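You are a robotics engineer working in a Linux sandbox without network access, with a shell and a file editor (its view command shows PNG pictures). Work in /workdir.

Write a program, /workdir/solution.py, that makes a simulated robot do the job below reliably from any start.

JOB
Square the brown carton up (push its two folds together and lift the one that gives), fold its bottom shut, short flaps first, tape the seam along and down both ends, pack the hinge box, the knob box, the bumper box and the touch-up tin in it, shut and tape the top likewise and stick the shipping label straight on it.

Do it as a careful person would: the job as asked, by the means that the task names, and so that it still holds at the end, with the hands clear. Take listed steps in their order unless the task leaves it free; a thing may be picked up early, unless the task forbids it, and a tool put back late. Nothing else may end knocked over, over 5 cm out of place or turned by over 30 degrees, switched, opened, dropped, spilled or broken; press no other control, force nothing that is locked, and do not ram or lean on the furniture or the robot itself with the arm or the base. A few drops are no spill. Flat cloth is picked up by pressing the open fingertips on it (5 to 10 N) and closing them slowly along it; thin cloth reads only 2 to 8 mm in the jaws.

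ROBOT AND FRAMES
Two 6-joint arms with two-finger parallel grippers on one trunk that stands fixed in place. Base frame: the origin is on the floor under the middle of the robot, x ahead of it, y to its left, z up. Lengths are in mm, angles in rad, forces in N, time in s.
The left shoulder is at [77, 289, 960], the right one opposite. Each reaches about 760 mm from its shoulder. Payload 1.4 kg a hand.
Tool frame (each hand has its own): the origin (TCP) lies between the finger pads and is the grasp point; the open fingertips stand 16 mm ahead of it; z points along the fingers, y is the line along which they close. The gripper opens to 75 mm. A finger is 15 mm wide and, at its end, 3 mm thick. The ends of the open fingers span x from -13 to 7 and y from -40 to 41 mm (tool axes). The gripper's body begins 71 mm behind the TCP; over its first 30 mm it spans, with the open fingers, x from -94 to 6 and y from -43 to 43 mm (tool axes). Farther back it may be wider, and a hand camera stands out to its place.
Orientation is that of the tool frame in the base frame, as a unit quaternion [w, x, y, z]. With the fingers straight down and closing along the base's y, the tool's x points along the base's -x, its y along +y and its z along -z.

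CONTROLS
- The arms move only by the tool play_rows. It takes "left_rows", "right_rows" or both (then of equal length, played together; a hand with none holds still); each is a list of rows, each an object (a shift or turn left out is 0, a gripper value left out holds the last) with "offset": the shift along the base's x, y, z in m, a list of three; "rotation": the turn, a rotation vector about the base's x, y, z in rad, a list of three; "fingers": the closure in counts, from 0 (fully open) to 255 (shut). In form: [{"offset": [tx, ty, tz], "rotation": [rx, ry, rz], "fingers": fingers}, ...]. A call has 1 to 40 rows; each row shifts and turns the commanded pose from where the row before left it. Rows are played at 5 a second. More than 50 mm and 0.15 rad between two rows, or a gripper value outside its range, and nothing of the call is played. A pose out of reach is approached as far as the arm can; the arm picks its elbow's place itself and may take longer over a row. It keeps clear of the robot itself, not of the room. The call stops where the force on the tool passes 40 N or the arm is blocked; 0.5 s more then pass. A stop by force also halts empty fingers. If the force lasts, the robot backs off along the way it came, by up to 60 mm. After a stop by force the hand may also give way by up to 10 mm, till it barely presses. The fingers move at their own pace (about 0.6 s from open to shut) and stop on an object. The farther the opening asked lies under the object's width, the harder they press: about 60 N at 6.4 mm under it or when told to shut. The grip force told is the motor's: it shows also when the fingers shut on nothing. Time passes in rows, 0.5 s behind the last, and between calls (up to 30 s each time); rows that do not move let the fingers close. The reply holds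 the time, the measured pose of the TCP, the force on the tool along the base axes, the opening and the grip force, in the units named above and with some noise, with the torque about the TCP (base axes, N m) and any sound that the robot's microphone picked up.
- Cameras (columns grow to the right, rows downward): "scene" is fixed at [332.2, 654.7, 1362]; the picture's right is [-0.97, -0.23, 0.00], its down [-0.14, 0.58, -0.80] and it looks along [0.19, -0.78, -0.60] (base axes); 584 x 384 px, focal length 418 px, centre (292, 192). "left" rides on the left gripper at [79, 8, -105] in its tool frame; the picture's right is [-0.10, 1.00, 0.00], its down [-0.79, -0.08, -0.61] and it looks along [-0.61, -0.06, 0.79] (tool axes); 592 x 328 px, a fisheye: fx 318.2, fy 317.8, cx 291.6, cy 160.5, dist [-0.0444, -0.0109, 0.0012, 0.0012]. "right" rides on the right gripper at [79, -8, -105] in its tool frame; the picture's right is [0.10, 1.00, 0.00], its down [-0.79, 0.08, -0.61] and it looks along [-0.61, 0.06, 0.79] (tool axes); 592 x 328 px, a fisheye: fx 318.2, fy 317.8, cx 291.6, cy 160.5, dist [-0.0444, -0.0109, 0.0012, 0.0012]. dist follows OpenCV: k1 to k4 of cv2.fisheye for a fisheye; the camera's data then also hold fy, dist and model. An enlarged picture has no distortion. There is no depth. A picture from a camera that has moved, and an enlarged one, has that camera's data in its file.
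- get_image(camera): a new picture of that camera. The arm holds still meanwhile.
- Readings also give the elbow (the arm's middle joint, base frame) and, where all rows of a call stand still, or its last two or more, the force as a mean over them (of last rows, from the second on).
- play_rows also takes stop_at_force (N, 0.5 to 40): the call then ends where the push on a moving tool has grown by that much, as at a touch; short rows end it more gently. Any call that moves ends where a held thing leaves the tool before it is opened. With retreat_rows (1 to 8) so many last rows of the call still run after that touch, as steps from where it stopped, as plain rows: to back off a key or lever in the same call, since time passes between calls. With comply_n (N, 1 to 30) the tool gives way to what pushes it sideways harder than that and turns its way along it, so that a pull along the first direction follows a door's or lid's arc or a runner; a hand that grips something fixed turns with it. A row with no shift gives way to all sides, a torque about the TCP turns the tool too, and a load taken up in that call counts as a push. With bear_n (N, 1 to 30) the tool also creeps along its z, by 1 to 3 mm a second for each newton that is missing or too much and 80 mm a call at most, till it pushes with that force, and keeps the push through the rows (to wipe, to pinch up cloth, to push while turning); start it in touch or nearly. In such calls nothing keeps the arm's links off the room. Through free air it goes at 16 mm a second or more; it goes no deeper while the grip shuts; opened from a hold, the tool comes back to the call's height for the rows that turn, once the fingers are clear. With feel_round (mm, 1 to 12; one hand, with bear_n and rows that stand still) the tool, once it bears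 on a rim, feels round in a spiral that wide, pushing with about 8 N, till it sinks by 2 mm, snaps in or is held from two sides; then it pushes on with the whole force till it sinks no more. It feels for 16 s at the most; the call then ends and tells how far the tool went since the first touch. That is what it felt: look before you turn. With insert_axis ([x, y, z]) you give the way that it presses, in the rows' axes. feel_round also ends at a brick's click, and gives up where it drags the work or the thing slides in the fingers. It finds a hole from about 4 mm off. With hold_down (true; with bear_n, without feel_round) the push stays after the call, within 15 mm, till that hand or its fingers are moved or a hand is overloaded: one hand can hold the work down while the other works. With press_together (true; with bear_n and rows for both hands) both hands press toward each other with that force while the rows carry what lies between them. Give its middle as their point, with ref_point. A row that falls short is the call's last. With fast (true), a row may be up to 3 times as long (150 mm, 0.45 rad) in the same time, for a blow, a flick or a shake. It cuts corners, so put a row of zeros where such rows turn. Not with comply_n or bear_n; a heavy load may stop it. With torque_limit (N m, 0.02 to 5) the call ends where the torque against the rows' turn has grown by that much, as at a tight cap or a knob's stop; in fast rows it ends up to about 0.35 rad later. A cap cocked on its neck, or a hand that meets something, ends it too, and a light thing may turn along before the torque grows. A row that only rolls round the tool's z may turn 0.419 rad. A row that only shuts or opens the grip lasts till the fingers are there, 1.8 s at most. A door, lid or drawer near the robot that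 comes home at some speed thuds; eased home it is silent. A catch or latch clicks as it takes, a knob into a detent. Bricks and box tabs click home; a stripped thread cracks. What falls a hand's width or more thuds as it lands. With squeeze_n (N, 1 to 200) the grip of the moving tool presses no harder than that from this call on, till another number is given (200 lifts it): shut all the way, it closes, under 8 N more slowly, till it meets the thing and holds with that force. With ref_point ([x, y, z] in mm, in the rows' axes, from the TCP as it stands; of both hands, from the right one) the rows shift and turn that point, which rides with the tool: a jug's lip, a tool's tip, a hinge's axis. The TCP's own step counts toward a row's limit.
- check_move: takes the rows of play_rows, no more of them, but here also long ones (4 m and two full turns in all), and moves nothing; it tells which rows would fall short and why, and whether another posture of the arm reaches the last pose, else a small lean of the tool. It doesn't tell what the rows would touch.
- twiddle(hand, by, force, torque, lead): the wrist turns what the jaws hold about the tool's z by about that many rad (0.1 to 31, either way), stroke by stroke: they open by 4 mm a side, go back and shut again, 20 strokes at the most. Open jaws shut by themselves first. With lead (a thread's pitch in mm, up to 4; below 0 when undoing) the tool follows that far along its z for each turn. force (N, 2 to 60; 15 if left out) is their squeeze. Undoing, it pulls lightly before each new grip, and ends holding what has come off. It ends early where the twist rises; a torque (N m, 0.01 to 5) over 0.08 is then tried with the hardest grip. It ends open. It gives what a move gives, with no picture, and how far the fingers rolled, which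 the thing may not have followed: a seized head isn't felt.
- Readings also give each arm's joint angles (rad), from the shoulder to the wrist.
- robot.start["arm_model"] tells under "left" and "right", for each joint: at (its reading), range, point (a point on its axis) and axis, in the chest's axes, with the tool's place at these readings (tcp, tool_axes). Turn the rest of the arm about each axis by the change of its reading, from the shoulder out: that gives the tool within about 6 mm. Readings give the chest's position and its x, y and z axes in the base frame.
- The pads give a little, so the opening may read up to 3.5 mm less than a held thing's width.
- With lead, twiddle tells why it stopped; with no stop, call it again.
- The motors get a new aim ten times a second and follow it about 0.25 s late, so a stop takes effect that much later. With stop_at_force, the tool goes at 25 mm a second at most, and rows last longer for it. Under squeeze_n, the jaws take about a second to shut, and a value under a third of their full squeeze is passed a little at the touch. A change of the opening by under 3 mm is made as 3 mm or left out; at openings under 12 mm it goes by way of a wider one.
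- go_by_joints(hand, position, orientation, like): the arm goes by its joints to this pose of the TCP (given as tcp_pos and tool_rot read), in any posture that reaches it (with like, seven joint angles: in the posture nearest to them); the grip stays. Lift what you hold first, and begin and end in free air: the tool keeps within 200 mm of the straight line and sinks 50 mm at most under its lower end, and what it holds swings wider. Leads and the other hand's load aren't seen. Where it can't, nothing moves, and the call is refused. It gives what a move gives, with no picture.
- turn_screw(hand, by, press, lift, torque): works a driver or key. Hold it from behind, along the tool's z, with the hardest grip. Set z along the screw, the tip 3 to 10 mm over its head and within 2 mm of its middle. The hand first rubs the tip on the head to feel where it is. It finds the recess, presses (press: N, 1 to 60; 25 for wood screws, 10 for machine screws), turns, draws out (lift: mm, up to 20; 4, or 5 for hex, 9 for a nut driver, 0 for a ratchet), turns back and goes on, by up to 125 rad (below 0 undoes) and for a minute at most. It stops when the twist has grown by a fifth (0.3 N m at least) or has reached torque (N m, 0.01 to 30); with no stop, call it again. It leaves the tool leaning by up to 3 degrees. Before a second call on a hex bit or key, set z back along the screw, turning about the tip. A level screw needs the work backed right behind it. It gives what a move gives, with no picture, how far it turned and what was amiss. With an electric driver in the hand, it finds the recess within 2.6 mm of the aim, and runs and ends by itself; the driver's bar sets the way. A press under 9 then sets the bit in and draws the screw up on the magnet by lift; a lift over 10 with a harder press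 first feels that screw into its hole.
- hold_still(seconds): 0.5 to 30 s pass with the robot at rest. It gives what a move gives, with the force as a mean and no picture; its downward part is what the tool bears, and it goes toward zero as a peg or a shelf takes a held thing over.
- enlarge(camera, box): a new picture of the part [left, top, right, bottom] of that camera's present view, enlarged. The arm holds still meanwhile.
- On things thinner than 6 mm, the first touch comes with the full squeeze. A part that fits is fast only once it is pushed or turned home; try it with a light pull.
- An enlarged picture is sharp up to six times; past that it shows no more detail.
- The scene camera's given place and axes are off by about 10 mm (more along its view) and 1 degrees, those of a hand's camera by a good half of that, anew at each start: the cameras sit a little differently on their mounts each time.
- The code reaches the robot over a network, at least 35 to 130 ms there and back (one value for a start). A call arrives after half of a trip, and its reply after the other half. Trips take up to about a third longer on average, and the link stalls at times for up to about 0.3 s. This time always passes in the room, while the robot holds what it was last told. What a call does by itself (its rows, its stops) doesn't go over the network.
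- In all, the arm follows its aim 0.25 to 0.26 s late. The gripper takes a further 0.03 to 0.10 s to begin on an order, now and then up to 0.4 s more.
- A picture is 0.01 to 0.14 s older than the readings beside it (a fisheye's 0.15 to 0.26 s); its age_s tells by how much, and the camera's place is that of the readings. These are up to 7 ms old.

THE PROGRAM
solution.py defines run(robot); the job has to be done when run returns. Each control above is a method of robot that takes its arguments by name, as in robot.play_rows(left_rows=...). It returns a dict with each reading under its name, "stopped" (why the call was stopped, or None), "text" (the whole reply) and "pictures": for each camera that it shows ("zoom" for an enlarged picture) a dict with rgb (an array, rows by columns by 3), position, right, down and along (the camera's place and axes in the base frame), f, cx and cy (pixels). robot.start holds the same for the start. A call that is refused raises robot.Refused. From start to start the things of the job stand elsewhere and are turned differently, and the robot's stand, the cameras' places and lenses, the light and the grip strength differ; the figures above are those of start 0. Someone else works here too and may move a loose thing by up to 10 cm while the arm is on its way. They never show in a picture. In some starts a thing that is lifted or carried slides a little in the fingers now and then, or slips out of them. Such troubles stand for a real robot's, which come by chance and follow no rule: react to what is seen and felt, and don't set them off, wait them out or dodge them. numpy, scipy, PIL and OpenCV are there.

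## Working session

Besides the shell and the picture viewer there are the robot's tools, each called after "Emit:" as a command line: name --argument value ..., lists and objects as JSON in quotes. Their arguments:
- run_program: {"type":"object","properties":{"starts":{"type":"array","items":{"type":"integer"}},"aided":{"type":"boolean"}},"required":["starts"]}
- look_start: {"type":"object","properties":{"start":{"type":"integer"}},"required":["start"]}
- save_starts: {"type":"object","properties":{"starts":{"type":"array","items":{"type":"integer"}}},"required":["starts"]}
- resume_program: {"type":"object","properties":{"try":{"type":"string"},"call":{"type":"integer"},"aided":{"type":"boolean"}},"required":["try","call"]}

Start 0 reads:
time_s: 0.0
left_tcp_pos: [323.5, 97.2, 962.1]
left_tool_rot: [0.011, 0.005, 1.0, 0.001]
left_ft_force: [-0.7, 0.9, 0.0]
left_moment: [0.02, -0.02, 0.03]
left_width: 74.9
left_grasp_force: 0.0
left_joint angles: [0.59, 0.358, 0.0, 1.471, 1.297, 1.583, 0.579]
left_elbow: [153.0, 238.1, 1207.1]
right_tcp_pos: [249.0, -480.4, 982.4]
right_tool_rot: [-0.004, 0.006, 1.0, -0.002]
right_ft_force: [-0.3, 0.4, 0.2]
right_moment: [0.0, 0.01, -0.01]
right_width: 74.9
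right_grasp_force: 0.0
right_joint angles: [-0.654, 0.091, 0.0, 1.723, 1.333, 1.58, -0.642]
right_elbow: [94.8, -327.0, 1222.9]
chest position: [-0.0, 0.1, 959.7]
chest axes: [[1.0, 0.0, 0.0], [0.0, 1.0, 0.0], [0.0, 0.0, 1.0]]
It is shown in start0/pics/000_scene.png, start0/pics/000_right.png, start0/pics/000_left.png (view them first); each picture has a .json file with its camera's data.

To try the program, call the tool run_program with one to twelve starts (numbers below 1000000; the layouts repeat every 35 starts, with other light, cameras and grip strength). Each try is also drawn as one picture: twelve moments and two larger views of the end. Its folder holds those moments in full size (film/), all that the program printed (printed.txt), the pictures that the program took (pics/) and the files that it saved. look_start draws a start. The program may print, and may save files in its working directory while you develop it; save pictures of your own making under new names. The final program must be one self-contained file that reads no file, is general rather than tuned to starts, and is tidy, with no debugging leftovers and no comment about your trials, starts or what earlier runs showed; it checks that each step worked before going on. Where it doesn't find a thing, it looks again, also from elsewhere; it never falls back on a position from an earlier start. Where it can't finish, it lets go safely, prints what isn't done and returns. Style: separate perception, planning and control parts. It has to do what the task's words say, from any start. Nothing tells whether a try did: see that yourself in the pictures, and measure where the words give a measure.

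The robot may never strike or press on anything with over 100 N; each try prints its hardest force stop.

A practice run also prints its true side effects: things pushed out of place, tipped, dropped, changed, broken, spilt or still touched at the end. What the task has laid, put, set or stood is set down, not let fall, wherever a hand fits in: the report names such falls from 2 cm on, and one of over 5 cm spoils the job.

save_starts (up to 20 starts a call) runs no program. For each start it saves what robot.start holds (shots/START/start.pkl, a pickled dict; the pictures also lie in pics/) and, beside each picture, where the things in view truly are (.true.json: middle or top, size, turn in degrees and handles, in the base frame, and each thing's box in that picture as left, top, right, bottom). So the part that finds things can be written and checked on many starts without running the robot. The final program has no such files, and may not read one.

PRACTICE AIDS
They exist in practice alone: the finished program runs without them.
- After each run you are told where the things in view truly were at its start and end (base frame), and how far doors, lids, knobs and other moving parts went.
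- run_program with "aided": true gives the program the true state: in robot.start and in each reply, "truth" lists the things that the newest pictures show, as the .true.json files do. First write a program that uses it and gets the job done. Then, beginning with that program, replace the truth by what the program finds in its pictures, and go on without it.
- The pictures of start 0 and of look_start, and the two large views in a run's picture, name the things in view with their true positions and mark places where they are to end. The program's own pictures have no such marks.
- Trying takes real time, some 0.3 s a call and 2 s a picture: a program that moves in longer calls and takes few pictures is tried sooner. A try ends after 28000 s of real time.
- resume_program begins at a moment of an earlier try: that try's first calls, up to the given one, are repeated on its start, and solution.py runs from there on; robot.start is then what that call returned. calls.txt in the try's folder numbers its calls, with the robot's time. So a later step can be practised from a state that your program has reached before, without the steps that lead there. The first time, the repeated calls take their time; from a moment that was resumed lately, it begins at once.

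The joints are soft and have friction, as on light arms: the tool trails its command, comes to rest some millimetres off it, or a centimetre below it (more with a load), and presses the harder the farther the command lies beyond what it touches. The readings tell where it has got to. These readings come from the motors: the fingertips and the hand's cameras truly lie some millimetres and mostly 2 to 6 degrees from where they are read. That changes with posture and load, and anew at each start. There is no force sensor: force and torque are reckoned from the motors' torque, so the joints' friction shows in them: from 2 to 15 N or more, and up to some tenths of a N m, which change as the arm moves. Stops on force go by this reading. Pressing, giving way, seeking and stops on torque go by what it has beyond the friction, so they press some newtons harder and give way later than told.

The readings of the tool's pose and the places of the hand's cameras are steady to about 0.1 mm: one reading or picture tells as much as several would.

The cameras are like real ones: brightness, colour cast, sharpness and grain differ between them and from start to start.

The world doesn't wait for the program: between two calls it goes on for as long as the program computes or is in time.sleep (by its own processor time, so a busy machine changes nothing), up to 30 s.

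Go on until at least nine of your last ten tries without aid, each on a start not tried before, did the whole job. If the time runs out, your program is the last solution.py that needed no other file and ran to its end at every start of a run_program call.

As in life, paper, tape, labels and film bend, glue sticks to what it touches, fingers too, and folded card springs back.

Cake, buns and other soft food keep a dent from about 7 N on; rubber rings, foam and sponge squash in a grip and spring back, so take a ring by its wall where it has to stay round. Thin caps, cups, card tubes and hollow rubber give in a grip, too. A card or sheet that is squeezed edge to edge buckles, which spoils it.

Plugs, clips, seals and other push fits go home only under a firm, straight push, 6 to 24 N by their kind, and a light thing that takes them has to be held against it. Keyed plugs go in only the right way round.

```bash
cd /workdir; ls -laR . | head -50; cat start0/pics/*.json; nproc; free -g; python3 -c "import cv2, scipy, numpy; print(cv2.__version__, scipy.__version__, numpy.__version__)"; python3 --version
```

```text
.:
total 16
drwxr-xr-x  4 agent agent 4096 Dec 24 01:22 .
drwxr-xr-x 22 root  root  4096 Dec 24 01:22 ..
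drwxr-xr-x  2 agent agent 4096 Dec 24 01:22 pics
drwxr-xr-x  3 agent agent 4096 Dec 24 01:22 start0

./pics:
total 8
drwxr-xr-x 2 agent agent 4096 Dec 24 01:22 .
drwxr-xr-x 4 agent agent 4096 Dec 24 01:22 ..

./start0:
total 12
drwxr-xr-x 3 agent agent 4096 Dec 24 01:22 .
drwxr-xr-x 4 agent agent 4096 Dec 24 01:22 ..
drwxr-xr-x 2 agent agent 4096 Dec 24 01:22 pics

./start0/pics:
total 924
drwxr-xr-x 2 agent agent   4096 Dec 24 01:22 .
drwxr-xr-x 3 agent agent   4096 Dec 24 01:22 ..
-rw-r--r-- 1 agent agent    272 Jan  1  1970 000_left.json
-rw-r--r-- 1 agent agent 294117 Jan  1  1970 000_left.png
-rw-r--r-- 1 agent agent    274 Jan  1  1970 000_right.json
-rw-r--r-- 1 agent agent 242708 Jan  1  1970 000_right.png
-rw-r--r-- 1 agent agent    196 Jan  1  1970 000_scene.json
-rw-r--r-- 1 agent agent 383976 Jan  1  1970 000_scene.png
{"position": [242.7, 106.3, 1065.4], "right": [0.1092, 0.994, 0.0031], "down": [0.7731, -0.0869, 0.6283], "along": [0.6248, -0.0662, -0.778], "f": 318.2, "cx": 291.6, "cy": 160.5, "fy": 317.8, "dist": [-0.0444, -0.0109, 0.0012, 0.0012], "model": "fisheye", "age_s": 0.181}{"position": [169.6, -487.2, 1088.1], "right": [-0.0844, 0.9964, -0.002], "down": [0.7939, 0.0685, 0.6042], "along": [0.6022, 0.0494, -0.7968], "f": 318.2, "cx": 291.6, "cy": 160.5, "fy": 317.8, "dist": [-0.0444, -0.0109, 0.0012, 0.0012], "model": "fisheye", "age_s": 0.229}{"position": [332.2, 654.7, 1362.0], "right": [-0.9727, -0.2322, 0.0], "down": [-0.1396, 0.5848, -0.799], "along": [0.1856, -0.7772, -0.6013], "f": 418.1, "cx": 292.0, "cy": 192.0, "age_s": 0.062}2
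               total        used        free      shared  buff/cache   available
Mem:               3           0           3           0           0           3
Swap:              0           0           0
4.12.0 1.16.1 2.3.5
Python 3.13.15
```

View /workdir/start0/pics/000_scene.png

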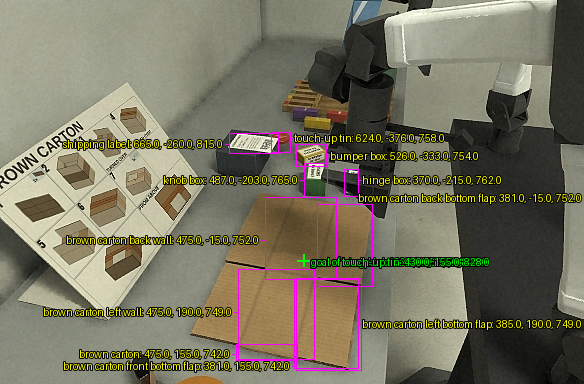

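View /workdir/start0/pics/000_left.png

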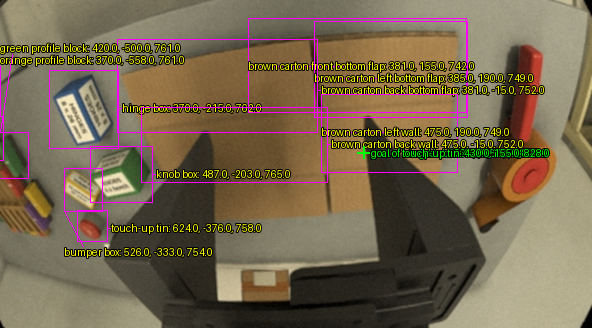

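View /workdir/start0/pics/000_right.png

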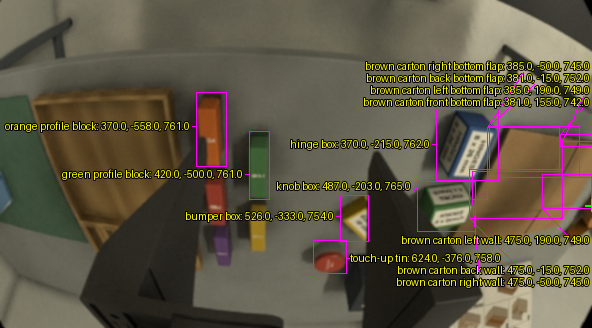

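Emit:
save_starts --starts '[0,1,2,3,4,5,6,7,8,9,10,11,12,13,14,15,16,17,18,19]'

```text
shots/0: start.pkl, pics/000_scene.true.json, pics/000_right.true.json, pics/000_left.true.json
shots/1: start.pkl, pics/000_scene.true.json, pics/000_right.true.json, pics/000_left.true.json
shots/2: start.pkl, pics/000_scene.true.json, pics/000_right.true.json, pics/000_left.true.json
shots/3: start.pkl, pics/000_scene.true.json, pics/000_right.true.json, pics/000_left.true.json
shots/4: start.pkl, pics/000_scene.true.json, pics/000_right.true.json, pics/000_left.true.json
shots/5: start.pkl, pics/000_scene.true.json, pics/000_right.true.json, pics/000_left.true.json
shots/6: start.pkl, pics/000_scene.true.json, pics/000_right.true.json, pics/000_left.true.json
shots/7: start.pkl, pics/000_scene.true.json, pics/000_right.true.json, pics/000_left.true.json
shots/8: start.pkl, pics/000_scene.true.json, pics/000_right.true.json, pics/000_left.true.json
shots/9: start.pkl, pics/000_scene.true.json, pics/000_right.true.json, pics/000_left.true.json
shots/10: start.pkl, pics/000_scene.true.json, pics/000_right.true.json, pics/000_left.true.json
shots/11: start.pkl, pics/000_scene.true.json, pics/000_right.true.json, pics/000_left.true.json
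shots/12: start.pkl, pics/000_scene.true.json, pics/000_right.true.json, pics/000_left.true.json
shots/13: start.pkl, pics/000_scene.true.json, pics/000_right.true.json, pics/000_left.true.json
shots/14: start.pkl, pics/000_scene.true.json, pics/000_right.true.json, pics/000_left.true.json
shots/15: start.pkl, pics/000_scene.true.json, pics/000_right.true.json, pics/000_left.true.json
shots/16: start.pkl, pics/000_scene.true.json, pics/000_right.true.json, pics/000_left.true.json
shots/17: start.pkl, pics/000_scene.true.json, pics/000_right.true.json, pics/000_left.true.json
shots/18: start.pkl, pics/000_scene.true.json, pics/000_right.true.json, pics/000_left.true.json
shots/19: start.pkl, pics/000_scene.true.json, pics/000_right.true.json, pics/000_left.true.json
```

Emit:
look_start --start 1

```text
time_s: 0.0
left_tcp_pos: [301.1, 145.5, 961.9]
left_tool_rot: [0.003, 0.004, 1.0, -0.012]
left_ft_force: [0.8, 0.1, -0.5]
left_moment: [-0.03, -0.02, 0.01]
left_width: 75.0
left_grasp_force: 0.0
left_joint angles: [0.489, 0.185, 0.0, 1.693, 1.246, 1.552, 0.48]
left_elbow: [121.0, 268.1, 1219.1]
right_tcp_pos: [299.0, -145.0, 987.4]
right_tool_rot: [0.0, -0.006, 1.0, 0.011]
right_ft_force: [-1.0, -0.3, -0.1]
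right_moment: [0.0, -0.03, 0.01]
right_width: 75.0
right_grasp_force: 0.2
right_joint angles: [0.492, 0.182, 0.0, 1.597, 1.351, 1.55, 0.48]
right_elbow: [120.0, -268.0, 1219.8]
chest position: [0.0, 0.1, 959.9]
chest axes: [[1.0, 0.0, 0.0], [0.0, 1.0, 0.0], [0.0, 0.0, 1.0]]
pictures: runs/002_start1/pics/000_scene.png, runs/002_start1/pics/000_right.png, runs/002_start1/pics/000_left.png
```

Emit:
save_starts --starts '[20,21,22,23,24,25,26,27,28,29,30,31,32,33,34,35,36,37,38,39]'

```text
shots/20: start.pkl, pics/000_scene.true.json, pics/000_right.true.json, pics/000_left.true.json
shots/21: start.pkl, pics/000_scene.true.json, pics/000_right.true.json, pics/000_left.true.json
shots/22: start.pkl, pics/000_scene.true.json, pics/000_right.true.json, pics/000_left.true.json
shots/23: start.pkl, pics/000_scene.true.json, pics/000_right.true.json, pics/000_left.true.json
shots/24: start.pkl, pics/000_scene.true.json, pics/000_right.true.json, pics/000_left.true.json
shots/25: start.pkl, pics/000_scene.true.json, pics/000_right.true.json, pics/000_left.true.json
shots/26: start.pkl, pics/000_scene.true.json, pics/000_right.true.json, pics/000_left.true.json
shots/27: start.pkl, pics/000_scene.true.json, pics/000_right.true.json, pics/000_left.true.json
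shots/28: start.pkl, pics/000_scene.true.json, pics/000_right.true.json, pics/000_left.true.json
shots/29: start.pkl, pics/000_scene.true.json, pics/000_right.true.json, pics/000_left.true.json
shots/30: start.pkl, pics/000_scene.true.json, pics/000_right.true.json, pics/000_left.true.json
shots/31: start.pkl, pics/000_scene.true.json, pics/000_right.true.json, pics/000_left.true.json
shots/32: start.pkl, pics/000_scene.true.json, pics/000_right.true.json, pics/000_left.true.json
shots/33: start.pkl, pics/000_scene.true.json, pics/000_right.true.json, pics/000_left.true.json
shots/34: start.pkl, pics/000_scene.true.json, pics/000_right.true.json, pics/000_left.true.json
shots/35: start.pkl, pics/000_scene.true.json, pics/000_right.true.json, pics/000_left.true.json
shots/36: start.pkl, pics/000_scene.true.json, pics/000_right.true.json, pics/000_left.true.json
shots/37: start.pkl, pics/000_scene.true.json, pics/000_right.true.json, pics/000_left.true.json
shots/38: start.pkl, pics/000_scene.true.json, pics/000_right.true.json, pics/000_left.true.json
shots/39: start.pkl, pics/000_scene.true.json, pics/000_right.true.json, pics/000_left.true.json
```

```bash
cd /workdir; ls shots/0 shots/0/pics; cat shots/0/pics/000_scene.true.json; echo; cat shots/0/pics/000_left.true.json; echo; python3 -c "
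import pickle
d=pickle.load(open('shots/0/start.pkl','rb'))
for k,v in d.items():
    if k!='pictures': print(k,':',v)
for k,v in d['pictures'].items(): print(k,{a:(b if a!='rgb' else b.shape) for a,b in v.items()})
"
```

```text
shots/0:
pics
start.pkl

shots/0/pics:
000_left.json
000_left.png
000_left.true.json
000_right.json
000_right.png
000_right.true.json
000_scene.json
000_scene.png
000_scene.true.json
{"time_s": 0.0, "things": [{"name": "brown carton", "centre": [475.0, 155.0, 742.0], "size": [240.0, 101.0, 4.0], "yaw": -90.0, "tilt": 0, "foot_top_z": [740.0, 743.0], "box": [236, 344, 297, 360]}, {"name": "hinge box", "centre": [370.0, -215.0, 762.0], "size": [85.0, 52.0, 45.0], "yaw": 0.0, "tilt": 0, "foot_top_z": [740.0, 785.0], "box": [344, 169, 358, 196]}, {"name": "brown carton inside", "top": [430.0, 155.0, 828.0], "size": [228.0, 158.0], "yaw": -90.0}, {"name": "knob box", "centre": [487.0, -203.0, 765.0], "size": [75.0, 52.0, 50.0], "yaw": 99.0, "tilt": 0, "foot_top_z": [740.0, 790.0], "box": [304, 163, 327, 197]}, {"name": "bumper box", "centre": [526.0, -333.0, 754.0], "size": [70.0, 45.0, 28.0], "yaw": 43.0, "tilt": 0, "foot_top_z": [740.0, 768.0], "box": [296, 144, 326, 166]}, {"name": "touch-up tin", "centre": [624.0, -376.0, 758.0], "size": [54.0, 54.0, 36.0], "yaw": -176.0, "tilt": 0, "foot_top_z": [740.0, 776.0], "box": [271, 132, 290, 152]}, {"name": "shipping label", "centre": [665.0, -260.0, 815.0], "size": [76.0, 114.0, 0.0], "yaw": -90.0, "tilt": 0, "foot_top_z": [814.0, 816.0], "box": [229, 133, 278, 153]}, {"name": "brown carton front bottom flap", "centre": [381.0, 155.0, 742.0], "handles": [[346.0, 194.0, 742.0]], "moves": "turns", "axis": [0.0, 1.0, 0.0], "pivot": [424.0, 155.0, 742.0], "now": 0.0, "shut_open": [90.0, 0.0], "box": [296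, 278, 361, 370]}, {"name": "brown carton left bottom flap", "centre": [385.0, 190.0, 749.0], "handles": [[350.0, 163.0, 750.0]], "moves": "turns", "axis": [0.0, -1.0, 0.03], "pivot": [428.0, 190.0, 749.0], "now": 0.0, "shut_open": [90.0, 0.0], "box": [294, 279, 358, 368]}, {"name": "brown carton back bottom flap", "centre": [381.0, -15.0, 752.0], "handles": [[346.0, -54.0, 752.0]], "moves": "turns", "axis": [0.0, -1.0, 0.0], "pivot": [424.0, -15.0, 752.0], "now": 0.0, "shut_open": [90.0, 0.0], "box": [317, 204, 372, 286]}, {"name": "orange profile block", "centre": [370.0, -558.0, 761.0], "size": [22.0, 80.0, 42.0], "yaw": -90.0, "tilt": 0, "foot_top_z": [740.0, 782.0]}, {"name": "brown carton right bottom flap", "centre": [385.0, -50.0, 745.0], "handles": [[350.0, -23.0, 744.0]], "moves": "turns", "axis": [0.0, 1.0, -0.03], "pivot": [428.0, -50.0, 745.0], "now": -0.0, "shut_open": [90.0, 0.0]}, {"name": "green profile block", "centre": [420.0, -500.0, 761.0], "size": [22.0, 80.0, 42.0], "yaw": -90.0, "tilt": 0, "foot_top_z": [740.0, 782.0]}, {"name": "brown carton left wall", "centre": [475.0, 190.0, 749.0], "moves": "turns", "axis": [-1.0, 0.0, 0.0], "pivot": [475.0, 105.0, 750.0], "now": 2.0, "shut_open": [90.0, 0.0], "box": [238, 269, 314, 359]}, {"name": "brown carton back wall", "centre": [475.0, -15.0, 752.0], "moves": "turns", "axis": [-1.0, 0.0, 0.0], "pivot": [475.0, -135.0, 750.0], "now": 178.0, "shut_open": [90.0, 0.0], "box": [265, 197, 336, 279]}, {"name": "brown carton right wall", "centre": [475.0, -50.0, 745.0], "moves": "turns", "axis": [-1.0, 0.0, 0.0], "pivot": [475.0, 35.0, 743.0], "now": 2.0, "shut_open": [90.0, 0.0]}]}
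{"time_s": 0.0, "things": [{"name": "brown carton", "centre": [475.0, 155.0, 742.0], "size": [240.0, 101.0, 4.0], "yaw": -90.0, "tilt": 0, "foot_top_z": [740.0, 743.0]}, {"name": "hinge box", "centre": [370.0, -215.0, 762.0], "size": [85.0, 52.0, 45.0], "yaw": 0.0, "tilt": 0, "foot_top_z": [740.0, 785.0], "box": [49, 70, 118, 148]}, {"name": "brown carton inside", "top": [430.0, 155.0, 828.0], "size": [228.0, 158.0], "yaw": -90.0}, {"name": "knob box", "centre": [487.0, -203.0, 765.0], "size": [75.0, 52.0, 50.0], "yaw": 99.0, "tilt": 0, "foot_top_z": [740.0, 790.0], "box": [90, 146, 152, 202]}, {"name": "bumper box", "centre": [526.0, -333.0, 754.0], "size": [70.0, 45.0, 28.0], "yaw": 43.0, "tilt": 0, "foot_top_z": [740.0, 768.0], "box": [64, 168, 102, 211]}, {"name": "touch-up tin", "centre": [624.0, -376.0, 758.0], "size": [54.0, 54.0, 36.0], "yaw": -176.0, "tilt": 0, "foot_top_z": [740.0, 776.0], "box": [77, 210, 107, 241]}, {"name": "shipping label", "centre": [665.0, -260.0, 815.0], "size": [76.0, 114.0, 0.0], "yaw": -90.0, "tilt": 0, "foot_top_z": [814.0, 816.0]}, {"name": "brown carton front bottom flap", "centre": [381.0, 155.0, 742.0], "handles": [[346.0, 194.0, 742.0]], "moves": "turns", "axis": [0.0, 1.0, 0.0], "pivot": [424.0, 155.0, 742.0], "now": 0.0, "shut_open": [90.0, 0.0], "box": [248, 18, 466, 112]}, {"name": "brown carton left bottom flap", "centre": [385.0, 190.0, 749.0], "handles": [[350.0, 163.0, 750.0]], "moves": "turns", "axis": [0.0, -1.0, 0.03], "pivot": [428.0, 190.0, 749.0], "now": 0.0, "shut_open": [90.0, 0.0], "box": [314, 21, 467, 117]}, {"name": "brown carton back bottom flap", "centre": [381.0, -15.0, 752.0], "handles": [[346.0, -54.0, 752.0]], "moves": "turns", "axis": [0.0, -1.0, 0.0], "pivot": [424.0, -15.0, 752.0], "now": 0.0, "shut_open":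 [90.0, 0.0], "box": [117, 39, 317, 132]}, {"name": "orange profile block", "centre": [370.0, -558.0, 761.0], "size": [22.0, 80.0, 42.0], "yaw": -90.0, "tilt": 0, "foot_top_z": [740.0, 782.0], "box": [-23, 116, 3, 160]}, {"name": "brown carton right bottom flap", "centre": [385.0, -50.0, 745.0], "handles": [[350.0, -23.0, 744.0]], "moves": "turns", "axis": [0.0, 1.0, -0.03], "pivot": [428.0, -50.0, 745.0], "now": -0.0, "shut_open": [90.0, 0.0]}, {"name": "green profile block", "centre": [420.0, -500.0, 761.0], "size": [22.0, 80.0, 42.0], "yaw": -90.0, "tilt": 0, "foot_top_z": [740.0, 782.0], "box": [-3, 132, 28, 178]}, {"name": "brown carton left wall", "centre": [475.0, 190.0, 749.0], "moves": "turns", "axis": [-1.0, 0.0, 0.0], "pivot": [475.0, 105.0, 750.0], "now": 2.0, "shut_open": [90.0, 0.0], "box": [321, 94, 457, 172]}, {"name": "brown carton back wall", "centre": [475.0, -15.0, 752.0], "moves": "turns", "axis": [-1.0, 0.0, 0.0], "pivot": [475.0, -135.0, 750.0], "now": 178.0, "shut_open": [90.0, 0.0], "box": [141, 107, 327, 182]}, {"name": "brown carton right wall", "centre": [475.0, -50.0, 745.0], "moves": "turns", "axis": [-1.0, 0.0, 0.0], "pivot": [475.0, 35.0, 743.0], "now": 2.0, "shut_open": [90.0, 0.0]}]}
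stopped : None
text : time_s: 0.0
left_tcp_pos: [323.5, 97.2, 962.1]
left_tool_rot: [0.011, 0.005, 1.0, 0.001]
left_ft_force: [-0.7, 0.9, 0.0]
left_moment: [0.02, -0.02, 0.03]
left_width: 74.9
left_grasp_force: 0.0
left_joint angles: [0.59, 0.358, 0.0, 1.471, 1.297, 1.583, 0.579]
left_elbow: [153.0, 238.1, 1207.1]
right_tcp_pos: [249.0, -480.4, 982.4]
right_tool_rot: [-0.004, 0.006, 1.0, -0.002]
right_ft_force: [-0.3, 0.4, 0.2]
right_moment: [0.0, 0.01, -0.01]
right_width: 74.9
right_grasp_force: 0.0
right_joint angles: [-0.654, 0.091, 0.0, 1.723, 1.333, 1.58, -0.642]
right_elbow: [94.8, -327.0, 1222.9]
chest position: [-0.0, 0.1, 959.7]
chest axes: [[1.0, 0.0, 0.0], [0.0, 1.0, 0.0], [0.0, 0.0, 1.0]]
time_s : 0.0
left_tcp_pos : [323.5, 97.2, 962.1]
left_tool_rot : [0.011, 0.005, 1.0, 0.001]
left_ft_force : [-0.7, 0.9, 0.0]
left_moment : [0.02, -0.02, 0.03]
left_width : 74.9
left_grasp_force : 0.0
left_joint angles : [0.59, 0.358, 0.0, 1.471, 1.297, 1.583, 0.579]
left_elbow : [153.0, 238.1, 1207.1]
right_tcp_pos : [249.0, -480.4, 982.4]
right_tool_rot : [-0.004, 0.006, 1.0, -0.002]
right_ft_force : [-0.3, 0.4, 0.2]
right_moment : [0.0, 0.01, -0.01]
right_width : 74.9
right_grasp_force : 0.0
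right_joint angles : [-0.654, 0.091, 0.0, 1.723, 1.333, 1.58, -0.642]
right_elbow : [94.8, -327.0, 1222.9]
chest position : [-0.0, 0.1, 959.7]
chest axes : [[1.0, 0.0, 0.0], [0.0, 1.0, 0.0], [0.0, 0.0, 1.0]]
arm_model : {'left': {'at': [0.58957, 0.35709, 0.0, 1.47061, 1.29678, 1.58301, 0.57875], 'range': [[-2.58309, 3.01942], [-1.53589, 2.05949], [0.0, 0.0], [0.03491, 3.05433], [-1.53589, 1.53589], [0.03491, 3.10669], [-2.05949, 2.05949]], 'point': [[60.0, 300.0, -40.9], [76.6, 288.9, 0.0], [76.6, 288.9, 0.0], [153.3, 237.6, 247.3], [362.9, 97.3, 243.1], [396.8, 74.7, 169.8], [364.8, 96.7, 133.8]], 'axis': [[0.0, 0.0, -1.0], [0.556, 0.8312, 0.0], [0.0, 0.0, 0.0], [0.556, 0.8312, 0.0], [0.556, 0.8312, 0.0], [0.8311, -0.5559, 0.0171], [-0.021, -0.0007, 0.9998]], 'slides': [False, False, False, False, False, False, False], 'tcp': [323.5, 97.2, 1.9], 'tool_axes': [[-0.9997, 0.0107, -0.021], [0.0107, 0.9999, 0.0009], [0.021, 0.0007, -0.9998]]}, 'right': {'at': [-0.6552, 0.09111, 0.0, 1.72299, 1.33291, 1.57917, -0.64298], 'range': [[-2.58309, 3.01942], [-1.53589, 2.05949], [0.0, 0.0], [0.03491, 3.05433], [-1.53589, 1.53589], [0.03491, 3.10669], [-2.05949, 2.05949]], 'point': [[60.0, -300.0, -40.9], [75.9, -312.2, 0.0], [75.9, -312.2, 0.0], [94.9, -326.8, 262.9], [294.9, -480.5, 262.1], [325.9, -504.3, 187.9], [294.3, -480.4, 152.8]], 'axis': [[0.0, 0.0, 1.0], [0.6093, 0.7929, 0.0], [0.0, 0.0, 0.0], [0.6093, 0.7929, 0.0], [0.6093, 0.7929, 0.0], [-0.7929, 0.6093, 0.0056], [-0.0095, -0.0032, -1.0]], 'slides': [False, False, False, False, False, False, False], 'tcp': [249.0, -480.3, 22.2], 'tool_axes': [[-0.9999, 0.0122, 0.0095], [0.0121, 0.9999, -0.0033], [-0.0095, -0.0032, -1.0]]}}
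scene {'position': array([ 332.2,  654.7, 1362. ]), 'right': array([-0.9727, -0.2322,  0.    ]), 'down': array([-0.1396,  0.5848, -0.799 ]), 'along': array([ 0.1856, -0.7772, -0.6013]), 'f': 418.1, 'cx': 292.0, 'cy': 192.0, 'age_s': 0.062, 'rgb': (384, 584, 3)}
right {'position': array([ 169.6, -487.2, 1088.1]), 'right': array([-0.0844,  0.9964, -0.002 ]), 'down': array([0.7939, 0.0685, 0.6042]), 'along': array([ 0.6022,  0.0494, -0.7968]), 'f': 318.2, 'cx': 291.6, 'cy': 160.5, 'fy': 317.8, 'dist': array([-0.0444, -0.0109,  0.0012,  0.0012]), 'model': 'fisheye', 'age_s': 0.229, 'rgb': (328, 592, 3)}
left {'position': array([ 242.7,  106.3, 1065.4]), 'right': array([0.1092, 0.994 , 0.0031]), 'down': array([ 0.7731, -0.0869,  0.6283]), 'along': array([ 0.6248, -0.0662, -0.778 ]), 'f': 318.2, 'cx': 291.6, 'cy': 160.5, 'fy': 317.8, 'dist': array([-0.0444, -0.0109,  0.0012,  0.0012]), 'model': 'fisheye', 'age_s': 0.181, 'rgb': (328, 592, 3)}
```

View /workdir/runs/002_start1/pics/000_scene.png

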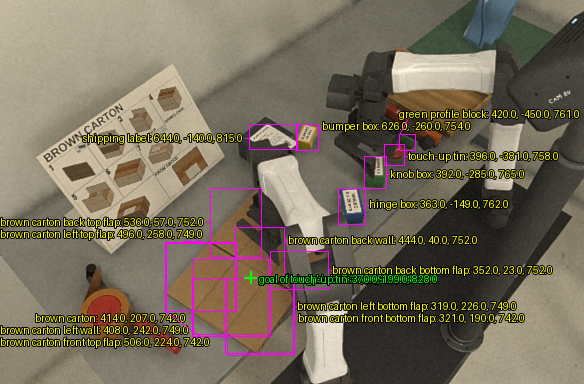

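```bash
cd /workdir; mkdir -p v; cat > mont.py <<'E'
import pickle,numpy as np,cv2,sys
def load(s): return pickle.load(open(f'shots/{s}/start.pkl','rb'))
for k in range(3):
    ims=[]
    for s in range(k*12,k*12+12):
        im=load(s)['pictures']['scene']['rgb'].copy()
        cv2.putText(im,str(s),(5,25),0,0.9,(255,0,0),2)
        ims.append(im)
    M=np.vstack([np.hstack(ims[i*3:i*3+3]) for i in range(4)])
    cv2.imwrite(f'v/m{k}.png',M[...,::-1])
E
python3 mont.py; python3 - <<'E'
import json,pickle,glob
names=set()
for s in range(40):
    d=pickle.load(open(f'/workdir/shots/{s}/start.pkl','rb'))
    T={}
    for f in glob.glob(f'/workdir/shots/{s}/pics/*.true.json'):
        for t in json.load(open(f))['things']: T[t['name']]=t
    names|=set(T)
    p=d['pictures']['scene']
    print(s,'cam',p['position'],p['along'],p['f'],'chest',d['chest position'], d['left_tcp_pos'], d['right_tcp_pos'])
    print('   ',' | '.join(f"{n[:7]} {[int(x) for x in T[n]['centre']]} {T[n].get('yaw')}" for n in sorted(T) if 'size' in T[n] and 'centre' in T[n] and 'profile' not in n))
print(names)
E
```

```text
0 cam [ 332.2  654.7 1362. ] [ 0.1856 -0.7772 -0.6013] 418.1 chest [-0.0, 0.1, 959.7] [323.5, 97.2, 962.1] [249.0, -480.4, 982.4]
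    brown c [475, 155, 742] -90.0 | bumper  [526, -333, 754] 43.0 | hinge b [370, -215, 762] 0.0 | knob bo [487, -203, 765] 99.0 | shippin [665, -260, 815] -90.0 | touch-u [624, -376, 758] -176.0
1 cam [-101.4  563.8 1881.6] [ 0.4244 -0.4536 -0.7836] 527.5 chest [0.0, 0.1, 959.9] [301.1, 145.5, 961.9] [299.0, -145.0, 987.4]
    brown c [414, 207, 742] -80.0 | bumper  [626, -260, 754] -65.0 | hinge b [363, -149, 762] 140.0 | knob bo [392, -285, 765] -51.0 | shippin [644, -140, 815] -87.0 | touch-u [396, -381, 758] 80.0
2 cam [  96.6  650.3 1426.2] [ 0.4446 -0.6106 -0.6554] 443.8 chest [-0.3, -0.1, 959.9] [292.4, 168.3, 987.1] [320.4, -96.0, 962.9]
    brown c [406, 231, 742] -100.0 | bumper  [452, -286, 754] 20.0 | hinge b [303, -149, 762] -165.0 | knob bo [581, -60, 765] -48.0 | shippin [632, -204, 815] -91.0 | touch-u [343, -253, 758] 106.0
3 cam [ 294.4  679.7 1494.5] [ 0.1777 -0.6648 -0.7256] 527.5 chest [0.2, 0.0, 959.8] [261.9, 68.5, 1018.0] [245.4, -480.5, 958.7]
    brown c [464, 142, 742] -103.0 | bumper  [368, -339, 754] 54.0 | hinge b [415, -220, 762] -132.0 | knob bo [307, -166, 765] 161.0 | shippin [603, -248, 815] -105.0 | touch-u [559, -402, 758] 153.0
4 cam [ 203.3 1030.4 1610.3] [ 0.2103 -0.7644 -0.6095] 527.5 chest [0.1, -0.0, 960.2] [342.6, 197.2, 960.4] [285.6, -415.6, 956.3]
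    brown c [436, 286, 742] -91.0 | bumper  [569, -33, 754] 172.0 | hinge b [661, 69, 762] 80.0 | knob bo [325, -275, 765] -120.0 | shippin [664, -146, 815] -101.0 | touch-u [426, -254, 758] 24.0
5 cam [  33.7  909.6 1561.4] [ 0.4061 -0.704  -0.5826] 527.5 chest [-0.1, 0.2, 960.0] [255.8, 93.1, 1008.3] [262.1, -460.6, 960.7]
    brown c [496, 195, 742] -106.0 | bumper  [572, -178, 754] 147.0 | hinge b [342, -330, 762] -6.0 | knob bo [496, -353, 765] -99.0 | shippin [665, -210, 815] -90.0 | touch-u [665, -100, 758] 19.0
6 cam [ 431.3  556.3 1566. ] [ 0.1266 -0.6136 -0.7794] 374.4 chest [0.1, 0.1, 960.1] [255.1, 92.9, 1004.2] [263.3, -455.4, 958.9]
    bumper  [534, -143, 754] 2.0 | hinge b [398, -164, 762] -179.0 | knob bo [624, -304, 765] 169.0 | shippin [715, -210, 815] -90.0 | touch-u [565, -229, 758] -179.0
7 cam [ 227.9  679.6 1383.8] [ 0.2066 -0.7422 -0.6375] 424.5 chest [0.1, 0.1, 959.8] [301.2, 138.2, 961.4] [264.8, -465.0, 997.4]
    brown c [421, 194, 742] -104.0 | bumper  [337, -381, 754] -127.0 | hinge b [390, -149, 762] 23.0 | knob bo [534, -113, 765] -119.0 | shippin [531, -333, 815] -88.0 | touch-u [407, -282, 758] 95.0
8 cam [  47.6  701.6 1821.4] [ 0.3312 -0.521  -0.7867] 527.5 chest [0.1, 0.2, 960.1] [324.1, 84.0, 964.1] [304.1, -137.3, 960.8]
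    brown c [425, 155, 742] -90.0 | bumper  [368, -297, 754] 104.0 | hinge b [325, -199, 762] -158.0 | knob bo [343, -383, 765] -12.0 | red tap [444, 402, 769] 5.0 | shippin [615, -260, 815] -90.0 | touch-u [454, -314, 758] -143.0
9 cam [ 172.3 1065.7 1542. ] [ 0.278  -0.8019 -0.5288] 527.5 chest [0.0, 0.2, 960.1] [312.3, 112.6, 962.8] [264.4, -456.4, 958.3]
    brown c [413, 203, 742] -86.0 | bumper  [562, -360, 754] -42.0 | hinge b [447, -140, 762] 25.0 | knob bo [557, -145, 765] 28.0 | shippin [693, -214, 815] -76.0 | touch-u [389, -241, 758] 142.0
10 cam [ 198.2 1062.4 1549.4] [ 0.2552 -0.807  -0.5325] 527.5 chest [0.1, -0.0, 960.1] [306.0, 130.1, 961.6] [264.8, -453.6, 959.6]
    brown c [420, 218, 742] -75.0 | bumper  [481, -135, 754] -108.0 | hinge b [343, -146, 762] 91.0 | knob bo [453, -341, 765] -60.0 | shippin [676, -267, 815] -80.0 | touch-u [457, -232, 758] -62.0
11 cam [-217.2 1096.8 1897. ] [ 0.4076 -0.6509 -0.6405] 527.5 chest [0.1, -0.1, 960.0] [344.5, 196.6, 962.1] [268.1, -456.8, 959.1]
    bumper  [601, -64, 754] 96.0 | hinge b [580, -326, 762] -18.0 | knob bo [464, -151, 765] -88.0 | shippin [615, -210, 815] -90.0 | touch-u [342, -342, 758] 31.0
12 cam [ -98.5  861.6 2252. ] [ 0.2949 -0.4676 -0.8333] 527.5 chest [-0.0, -0.0, 960.0] [299.0, 138.5, 964.5] [323.6, -89.5, 961.5]
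    bumper  [578, -13, 754] -106.0 | hinge b [384, -140, 762] 46.0 | knob bo [246, -306, 765] 170.0 | label f [591, -210, 777] -90.0 | red tap [394, 452, 769] 5.0 | shippin [565, -210, 815] -90.0 | touch-u [439, -305, 758] -91.0
13 cam [ -98.4 -676.1 1964.2] [ 0.34    0.4853 -0.8056] 527.5 chest [0.1, -0.1, 959.9] [304.0, 135.4, 962.5] [251.3, -475.3, 998.7]
    bumper  [499, -214, 754] -174.0 | hinge b [390, -180, 762] 8.0 | knob bo [338, -271, 765] 88.0 | shippin [624, -183, 815] -91.0 | touch-u [434, -313, 758] -107.0
14 cam [ 320.8  460.1 1554. ] [ 0.2265 -0.5861 -0.7779] 427.8 chest [0.1, -0.0, 959.9] [266.7, 66.5, 962.0] [352.7, -224.4, 962.0]
    brown c [525, 105, 742] -90.0 | bumper  [561, -321, 754] -11.0 | hinge b [575, -438, 762] -21.0 | knob bo [442, -261, 765] 44.0 | shippin [715, -310, 815] -90.0 | touch-u [714, -90, 758] -74.0
15 cam [ 107.4  679.  1386.7] [ 0.4419 -0.6929 -0.5697] 527.5 chest [0.0, -0.1, 959.9] [315.2, 108.3, 963.0] [300.7, -141.8, 962.3]
    brown c [444, 97, 742] -117.0 | bumper  [571, -119, 754] -101.0 | hinge b [470, -348, 762] -82.0 | knob bo [356, -307, 765] 165.0 | shippin [613, -241, 815] -92.0 | touch-u [267, -326, 758] -87.0
16 cam [-294.7  622.4 1751.9] [ 0.5438 -0.4796 -0.6887] 527.5 chest [0.1, -0.1, 960.0] [302.5, 134.7, 962.2] [263.7, -453.3, 958.1]
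    bumper  [463, -212, 754] -94.0 | hinge b [337, -120, 762] 1.0 | knob bo [299, -332, 765] 34.0 | shippin [615, -210, 815] -90.0 | touch-u [276, -219, 758] -158.0
17 cam [ 396.5  639.6 1555.9] [ 0.1107 -0.694  -0.7114] 419.7 chest [0.1, -0.1, 959.9] [259.6, 81.8, 1010.3] [255.0, -470.0, 959.2]
    brown c [456, 155, 742] -89.0 | bumper  [702, -87, 754] -73.0 | hinge b [476, -197, 762] -139.0 | knob bo [567, -355, 765] 106.0 | shippin [665, -210, 815] -90.0 | touch-u [372, -322, 758] -172.0
18 cam [ 392.6  695.8 1467.9] [ 0.1421 -0.7141 -0.6855] 373.7 chest [0.1, 0.1, 960.1] [300.5, 144.7, 961.2] [277.3, -439.2, 959.9]
    brown c [505, 252, 742] -95.0 | bumper  [481, -88, 754] -49.0 | hinge b [411, -233, 762] 97.0 | knob bo [634, -291, 765] -151.0 | shippin [769, -168, 815] -90.0 | touch-u [603, -154, 758] 145.0
19 cam [-163.1  789.9 2246. ] [ 0.3608 -0.4775 -0.8011] 527.5 chest [-0.0, 0.0, 960.1] [310.9, 120.7, 963.0] [253.2, -472.1, 984.3]
    bumper  [523, -165, 754] -15.0 | hinge b [335, -154, 762] -26.0 | knob bo [402, -302, 765] -16.0 | shippin [613, -248, 815] -89.0 | touch-u [393, -387, 758] 162.0
20 cam [ 290.2  573.8 1623.9] [ 0.1891 -0.5612 -0.8058] 450.1 chest [-0.2, 0.1, 959.9] [351.3, 182.2, 962.9] [317.5, -102.9, 962.4]
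    brown c [372, 197, 742] -80.0 | bumper  [603, -41, 754] 100.0 | hinge b [393, -162, 762] 168.0 | knob bo [392, -357, 765] 179.0 | red tap [468, 454, 769] 12.0 | shippin [641, -207, 815] -98.0 | touch-u [603, 62, 758] -29.0
21 cam [ 338.5  726.3 1538.3] [ 0.1509 -0.6475 -0.747 ] 435.6 chest [-0.2, -0.1, 959.9] [291.0, 171.5, 1021.4] [292.8, -411.7, 960.7]
    brown c [435, 286, 742] -12.0 | bumper  [387, 12, 754] -23.0 | hinge b [595, 6, 762] 2.0 | knob bo [492, -90, 765] -2.0 | shippin [709, -84, 815] -108.0 | touch-u [601, -130, 758] -162.0 | wooden  [502, -574, 752] -90.0
22 cam [ 253.9 -565.3 1607.8] [ 0.237   0.623  -0.7454] 469.4 chest [0.0, -0.1, 960.0] [291.6, 166.3, 1003.5] [283.8, -420.3, 958.9]
    bumper  [737, -73, 754] -17.0 | hinge b [423, -132, 762] 36.0 | knob bo [522, -55, 765] 100.0 | shippin [660, -196, 815] -114.0 | touch-u [513, -281, 758] -50.0
23 cam [ 300.8  441.4 1643.9] [ 0.2232 -0.5005 -0.8365] 394.1 chest [-0.0, 0.0, 960.0] [308.5, 131.3, 961.2] [249.1, -478.3, 995.2]
    bumper  [612, -104, 754] 46.0 | hinge b [470, -238, 762] 140.0 | knob bo [313, -402, 765] -53.0 | shippin [615, -260, 815] -90.0 | touch-u [495, -385, 758] -15.0
24 cam [ 187.9  703.3 1472. ] [ 0.4173 -0.5984 -0.6839] 409.9 chest [0.0, -0.0, 960.0] [328.8, 217.0, 961.7] [289.6, -413.0, 957.8]
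    brown c [508, 333, 742] -101.0 | bumper  [583, -232, 754] -72.0 | hinge b [492, -31, 762] 58.0 | knob bo [416, -205, 765] -93.0 | shippin [756, -130, 815] -112.0 | touch-u [607, -121, 758] 93.0
25 cam [ -35.6  588.9 1909.9] [ 0.303  -0.4857 -0.8199] 527.5 chest [0.1, -0.1, 960.1] [256.0, 88.3, 1022.1] [265.8, -457.1, 959.4]
    bumper  [453, -165, 754] 148.0 | hinge b [341, -150, 762] -26.0 | knob bo [317, -294, 765] -60.0 | shippin [600, -188, 815] -88.0 | touch-u [420, -259, 758] 151.0
26 cam [-433.5 1428.6 2205. ] [ 0.3522 -0.7113 -0.6083] 527.5 chest [0.0, -0.1, 960.0] [274.8, -6.3, 964.6] [328.0, -315.7, 960.9]
    bumper  [269, -457, 754] 55.0 | hinge b [475, -230, 762] 84.0 | knob bo [270, -336, 765] -23.0 | label f [503, -399, 777] -62.0 | shippin [481, -411, 815] -62.0 | touch-u [589, -216, 758] -132.0
27 cam [ 201.5  631.9 1507.7] [ 0.2834 -0.6531 -0.7023] 455.3 chest [-0.0, -0.0, 960.0] [296.5, 158.8, 991.4] [265.2, -456.0, 994.1]
    brown c [414, 209, 742] -62.0 | bumper  [581, -160, 754] 99.0 | hinge b [472, -150, 762] 4.0 | knob bo [355, -258, 765] 130.0 | shippin [667, -198, 815] -83.0 | touch-u [470, -270, 758] 93.0
28 cam [ 225.3  565.7 1545.4] [ 0.3584 -0.5739 -0.7363] 475.8 chest [-0.1, 0.0, 959.9] [313.4, 108.2, 963.1] [256.2, -466.8, 1008.8]
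    brown c [502, 199, 742] -72.0 | bumper  [569, -233, 754] -24.0 | hinge b [601, -407, 762] 10.0 | knob bo [575, -127, 765] 0.0 | shippin [775, -266, 815] -99.0 | touch-u [494, -345, 758] -119.0
29 cam [-104.6  853.4 2195.9] [ 0.2697 -0.5772 -0.7708] 527.5 chest [0.0, -0.2, 960.1] [269.9, 55.1, 962.9] [285.9, -274.2, 990.5]
    brown c [333, 79, 742] 5.0 | bumper  [605, -409, 754] 2.0 | hinge b [403, -323, 762] 72.0 | knob bo [277, -330, 765] -132.0 | label f [546, -290, 777] -70.0 | shippin [521, -299, 815] -70.0 | touch-u [419, -182, 758] -169.0
30 cam [  93.6  573.4 1369.9] [ 0.2972 -0.7402 -0.6032] 494.8 chest [-0.0, 0.0, 960.2] [273.2, 35.5, 997.9] [341.5, -363.7, 961.4]
    brown c [305, 67, 742] -73.0 | bumper  [601, -123, 754] -134.0 | hinge b [405, -286, 762] -78.0 | knob bo [298, -416, 765] -33.0 | label f [543, -402, 777] -56.0 | shippin [521, -417, 815] -56.0 | touch-u [396, -403, 758] -66.0
31 cam [ 141.1  875.9 1777.3] [ 0.2526 -0.6313 -0.7332] 527.5 chest [0.2, -0.0, 959.9] [347.9, 191.7, 961.6] [281.7, -429.3, 958.5]
    brown c [504, 267, 742] -106.0 | bumper  [631, -40, 754] 109.0 | hinge b [495, -125, 762] -89.0 | knob bo [382, -194, 765] -162.0 | shippin [715, -171, 815] -87.0 | touch-u [630, -286, 758] 79.0
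32 cam [ 439.3  629.1 1530.1] [ 0.0199 -0.681  -0.732 ] 396.9 chest [-0.1, -0.2, 960.0] [298.2, 160.8, 1024.0] [263.1, -463.1, 957.7]
    brown c [455, 199, 742] -86.0 | bumper  [606, -339, 754] 18.0 | hinge b [508, -151, 762] -164.0 | knob bo [369, -141, 765] -148.0 | shippin [726, -201, 815] -90.0 | touch-u [477, -362, 758] -110.0
33 cam [ 261.2 -654.  1587.4] [ 0.195   0.6193 -0.7606] 454.4 chest [0.0, -0.0, 960.1] [321.4, 98.3, 962.5] [254.7, -472.4, 957.3]
    bumper  [588, -369, 754] 29.0 | hinge b [373, -181, 762] -131.0 | knob bo [472, -236, 765] 108.0 | shippin [664, -202, 815] -76.0 | touch-u [388, -373, 758] 45.0
34 cam [ 120.   601.5 1383.2] [ 0.428  -0.6562 -0.6215] 465.1 chest [0.1, -0.1, 960.0] [314.6, 107.5, 962.9] [337.2, -204.3, 961.4]
    brown c [425, 155, 742] -90.0 | bumper  [625, -124, 754] 127.0 | hinge b [325, -193, 762] 79.0 | knob bo [382, -297, 765] -169.0 | shippin [615, -260, 815] -90.0 | touch-u [510, -313, 758] 150.0
35 cam [   3.6  882.1 1506.9] [ 0.4284 -0.6986 -0.5731] 527.5 chest [-0.1, -0.0, 960.0] [310.0, 122.0, 962.7] [248.3, -484.4, 984.0]
    brown c [475, 155, 742] -90.0 | bumper  [526, -333, 754] 43.0 | hinge b [370, -215, 762] 0.0 | knob bo [487, -203, 765] 99.0 | shippin [665, -260, 815] -90.0 | touch-u [624, -376, 758] -176.0
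36 cam [ 252.2  677.5 1442.9] [ 0.2688 -0.7082 -0.6528] 424.3 chest [-0.0, -0.1, 960.0] [315.6, 125.7, 964.6] [258.9, -461.6, 988.2]
    brown c [414, 207, 742] -80.0 | bumper  [626, -260, 754] -65.0 | hinge b [363, -149, 762] 140.0 | knob bo [392, -285, 765] -51.0 | shippin [644, -140, 815] -87.0 | touch-u [396, -381, 758] 80.0
37 cam [ 197.3  698.1 1416.6] [ 0.2783 -0.6988 -0.6589] 432.3 chest [-0.1, 0.1, 960.1] [292.3, 170.4, 1006.0] [309.5, -120.9, 962.7]
    brown c [406, 231, 742] -100.0 | bumper  [452, -286, 754] 20.0 | hinge b [303, -149, 762] -165.0 | knob bo [581, -60, 765] -48.0 | shippin [632, -204, 815] -91.0 | touch-u [343, -253, 758] 106.0
38 cam [  89.8  591.3 1541.5] [ 0.3659 -0.6198 -0.6943] 506.9 chest [0.2, 0.1, 960.1] [260.0, 90.8, 1015.9] [245.6, -481.0, 958.8]
    brown c [464, 142, 742] -103.0 | bumper  [368, -339, 754] 54.0 | hinge b [415, -220, 762] -132.0 | knob bo [307, -166, 765] 161.0 | shippin [603, -248, 815] -105.0 | touch-u [559, -402, 758] 153.0
39 cam [ 285.7  537.  1640.7] [ 0.1466 -0.5156 -0.8442] 375.3 chest [-0.2, -0.2, 960.1] [315.5, 238.2, 960.4] [286.0, -416.1, 956.6]
    bumper  [569, -33, 754] 172.0 | hinge b [661, 69, 762] 80.0 | knob bo [325, -275, 765] -120.0 | shippin [664, -146, 815] -101.0 | touch-u [426, -254, 758] 24.0
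{'orange profile block', 'brown carton back top flap', 'red profile block', 'shipping label', 'brown carton back wall', 'brown carton front top flap', 'yellow profile block', 'green profile block', 'brown carton inside', 'brown carton left wall', 'brown carton left bottom flap', 'brown carton', 'label feeder', 'brown carton right wall', 'knob box', 'wooden kit tray', 'brown carton right bottom flap', 'brown carton back bottom flap', 'hinge box', 'bumper box', 'touch-up tin', 'brown carton front bottom flap', 'brown carton left top flap', 'red tape gun', 'brown carton right top flap', 'purple profile block'}
```

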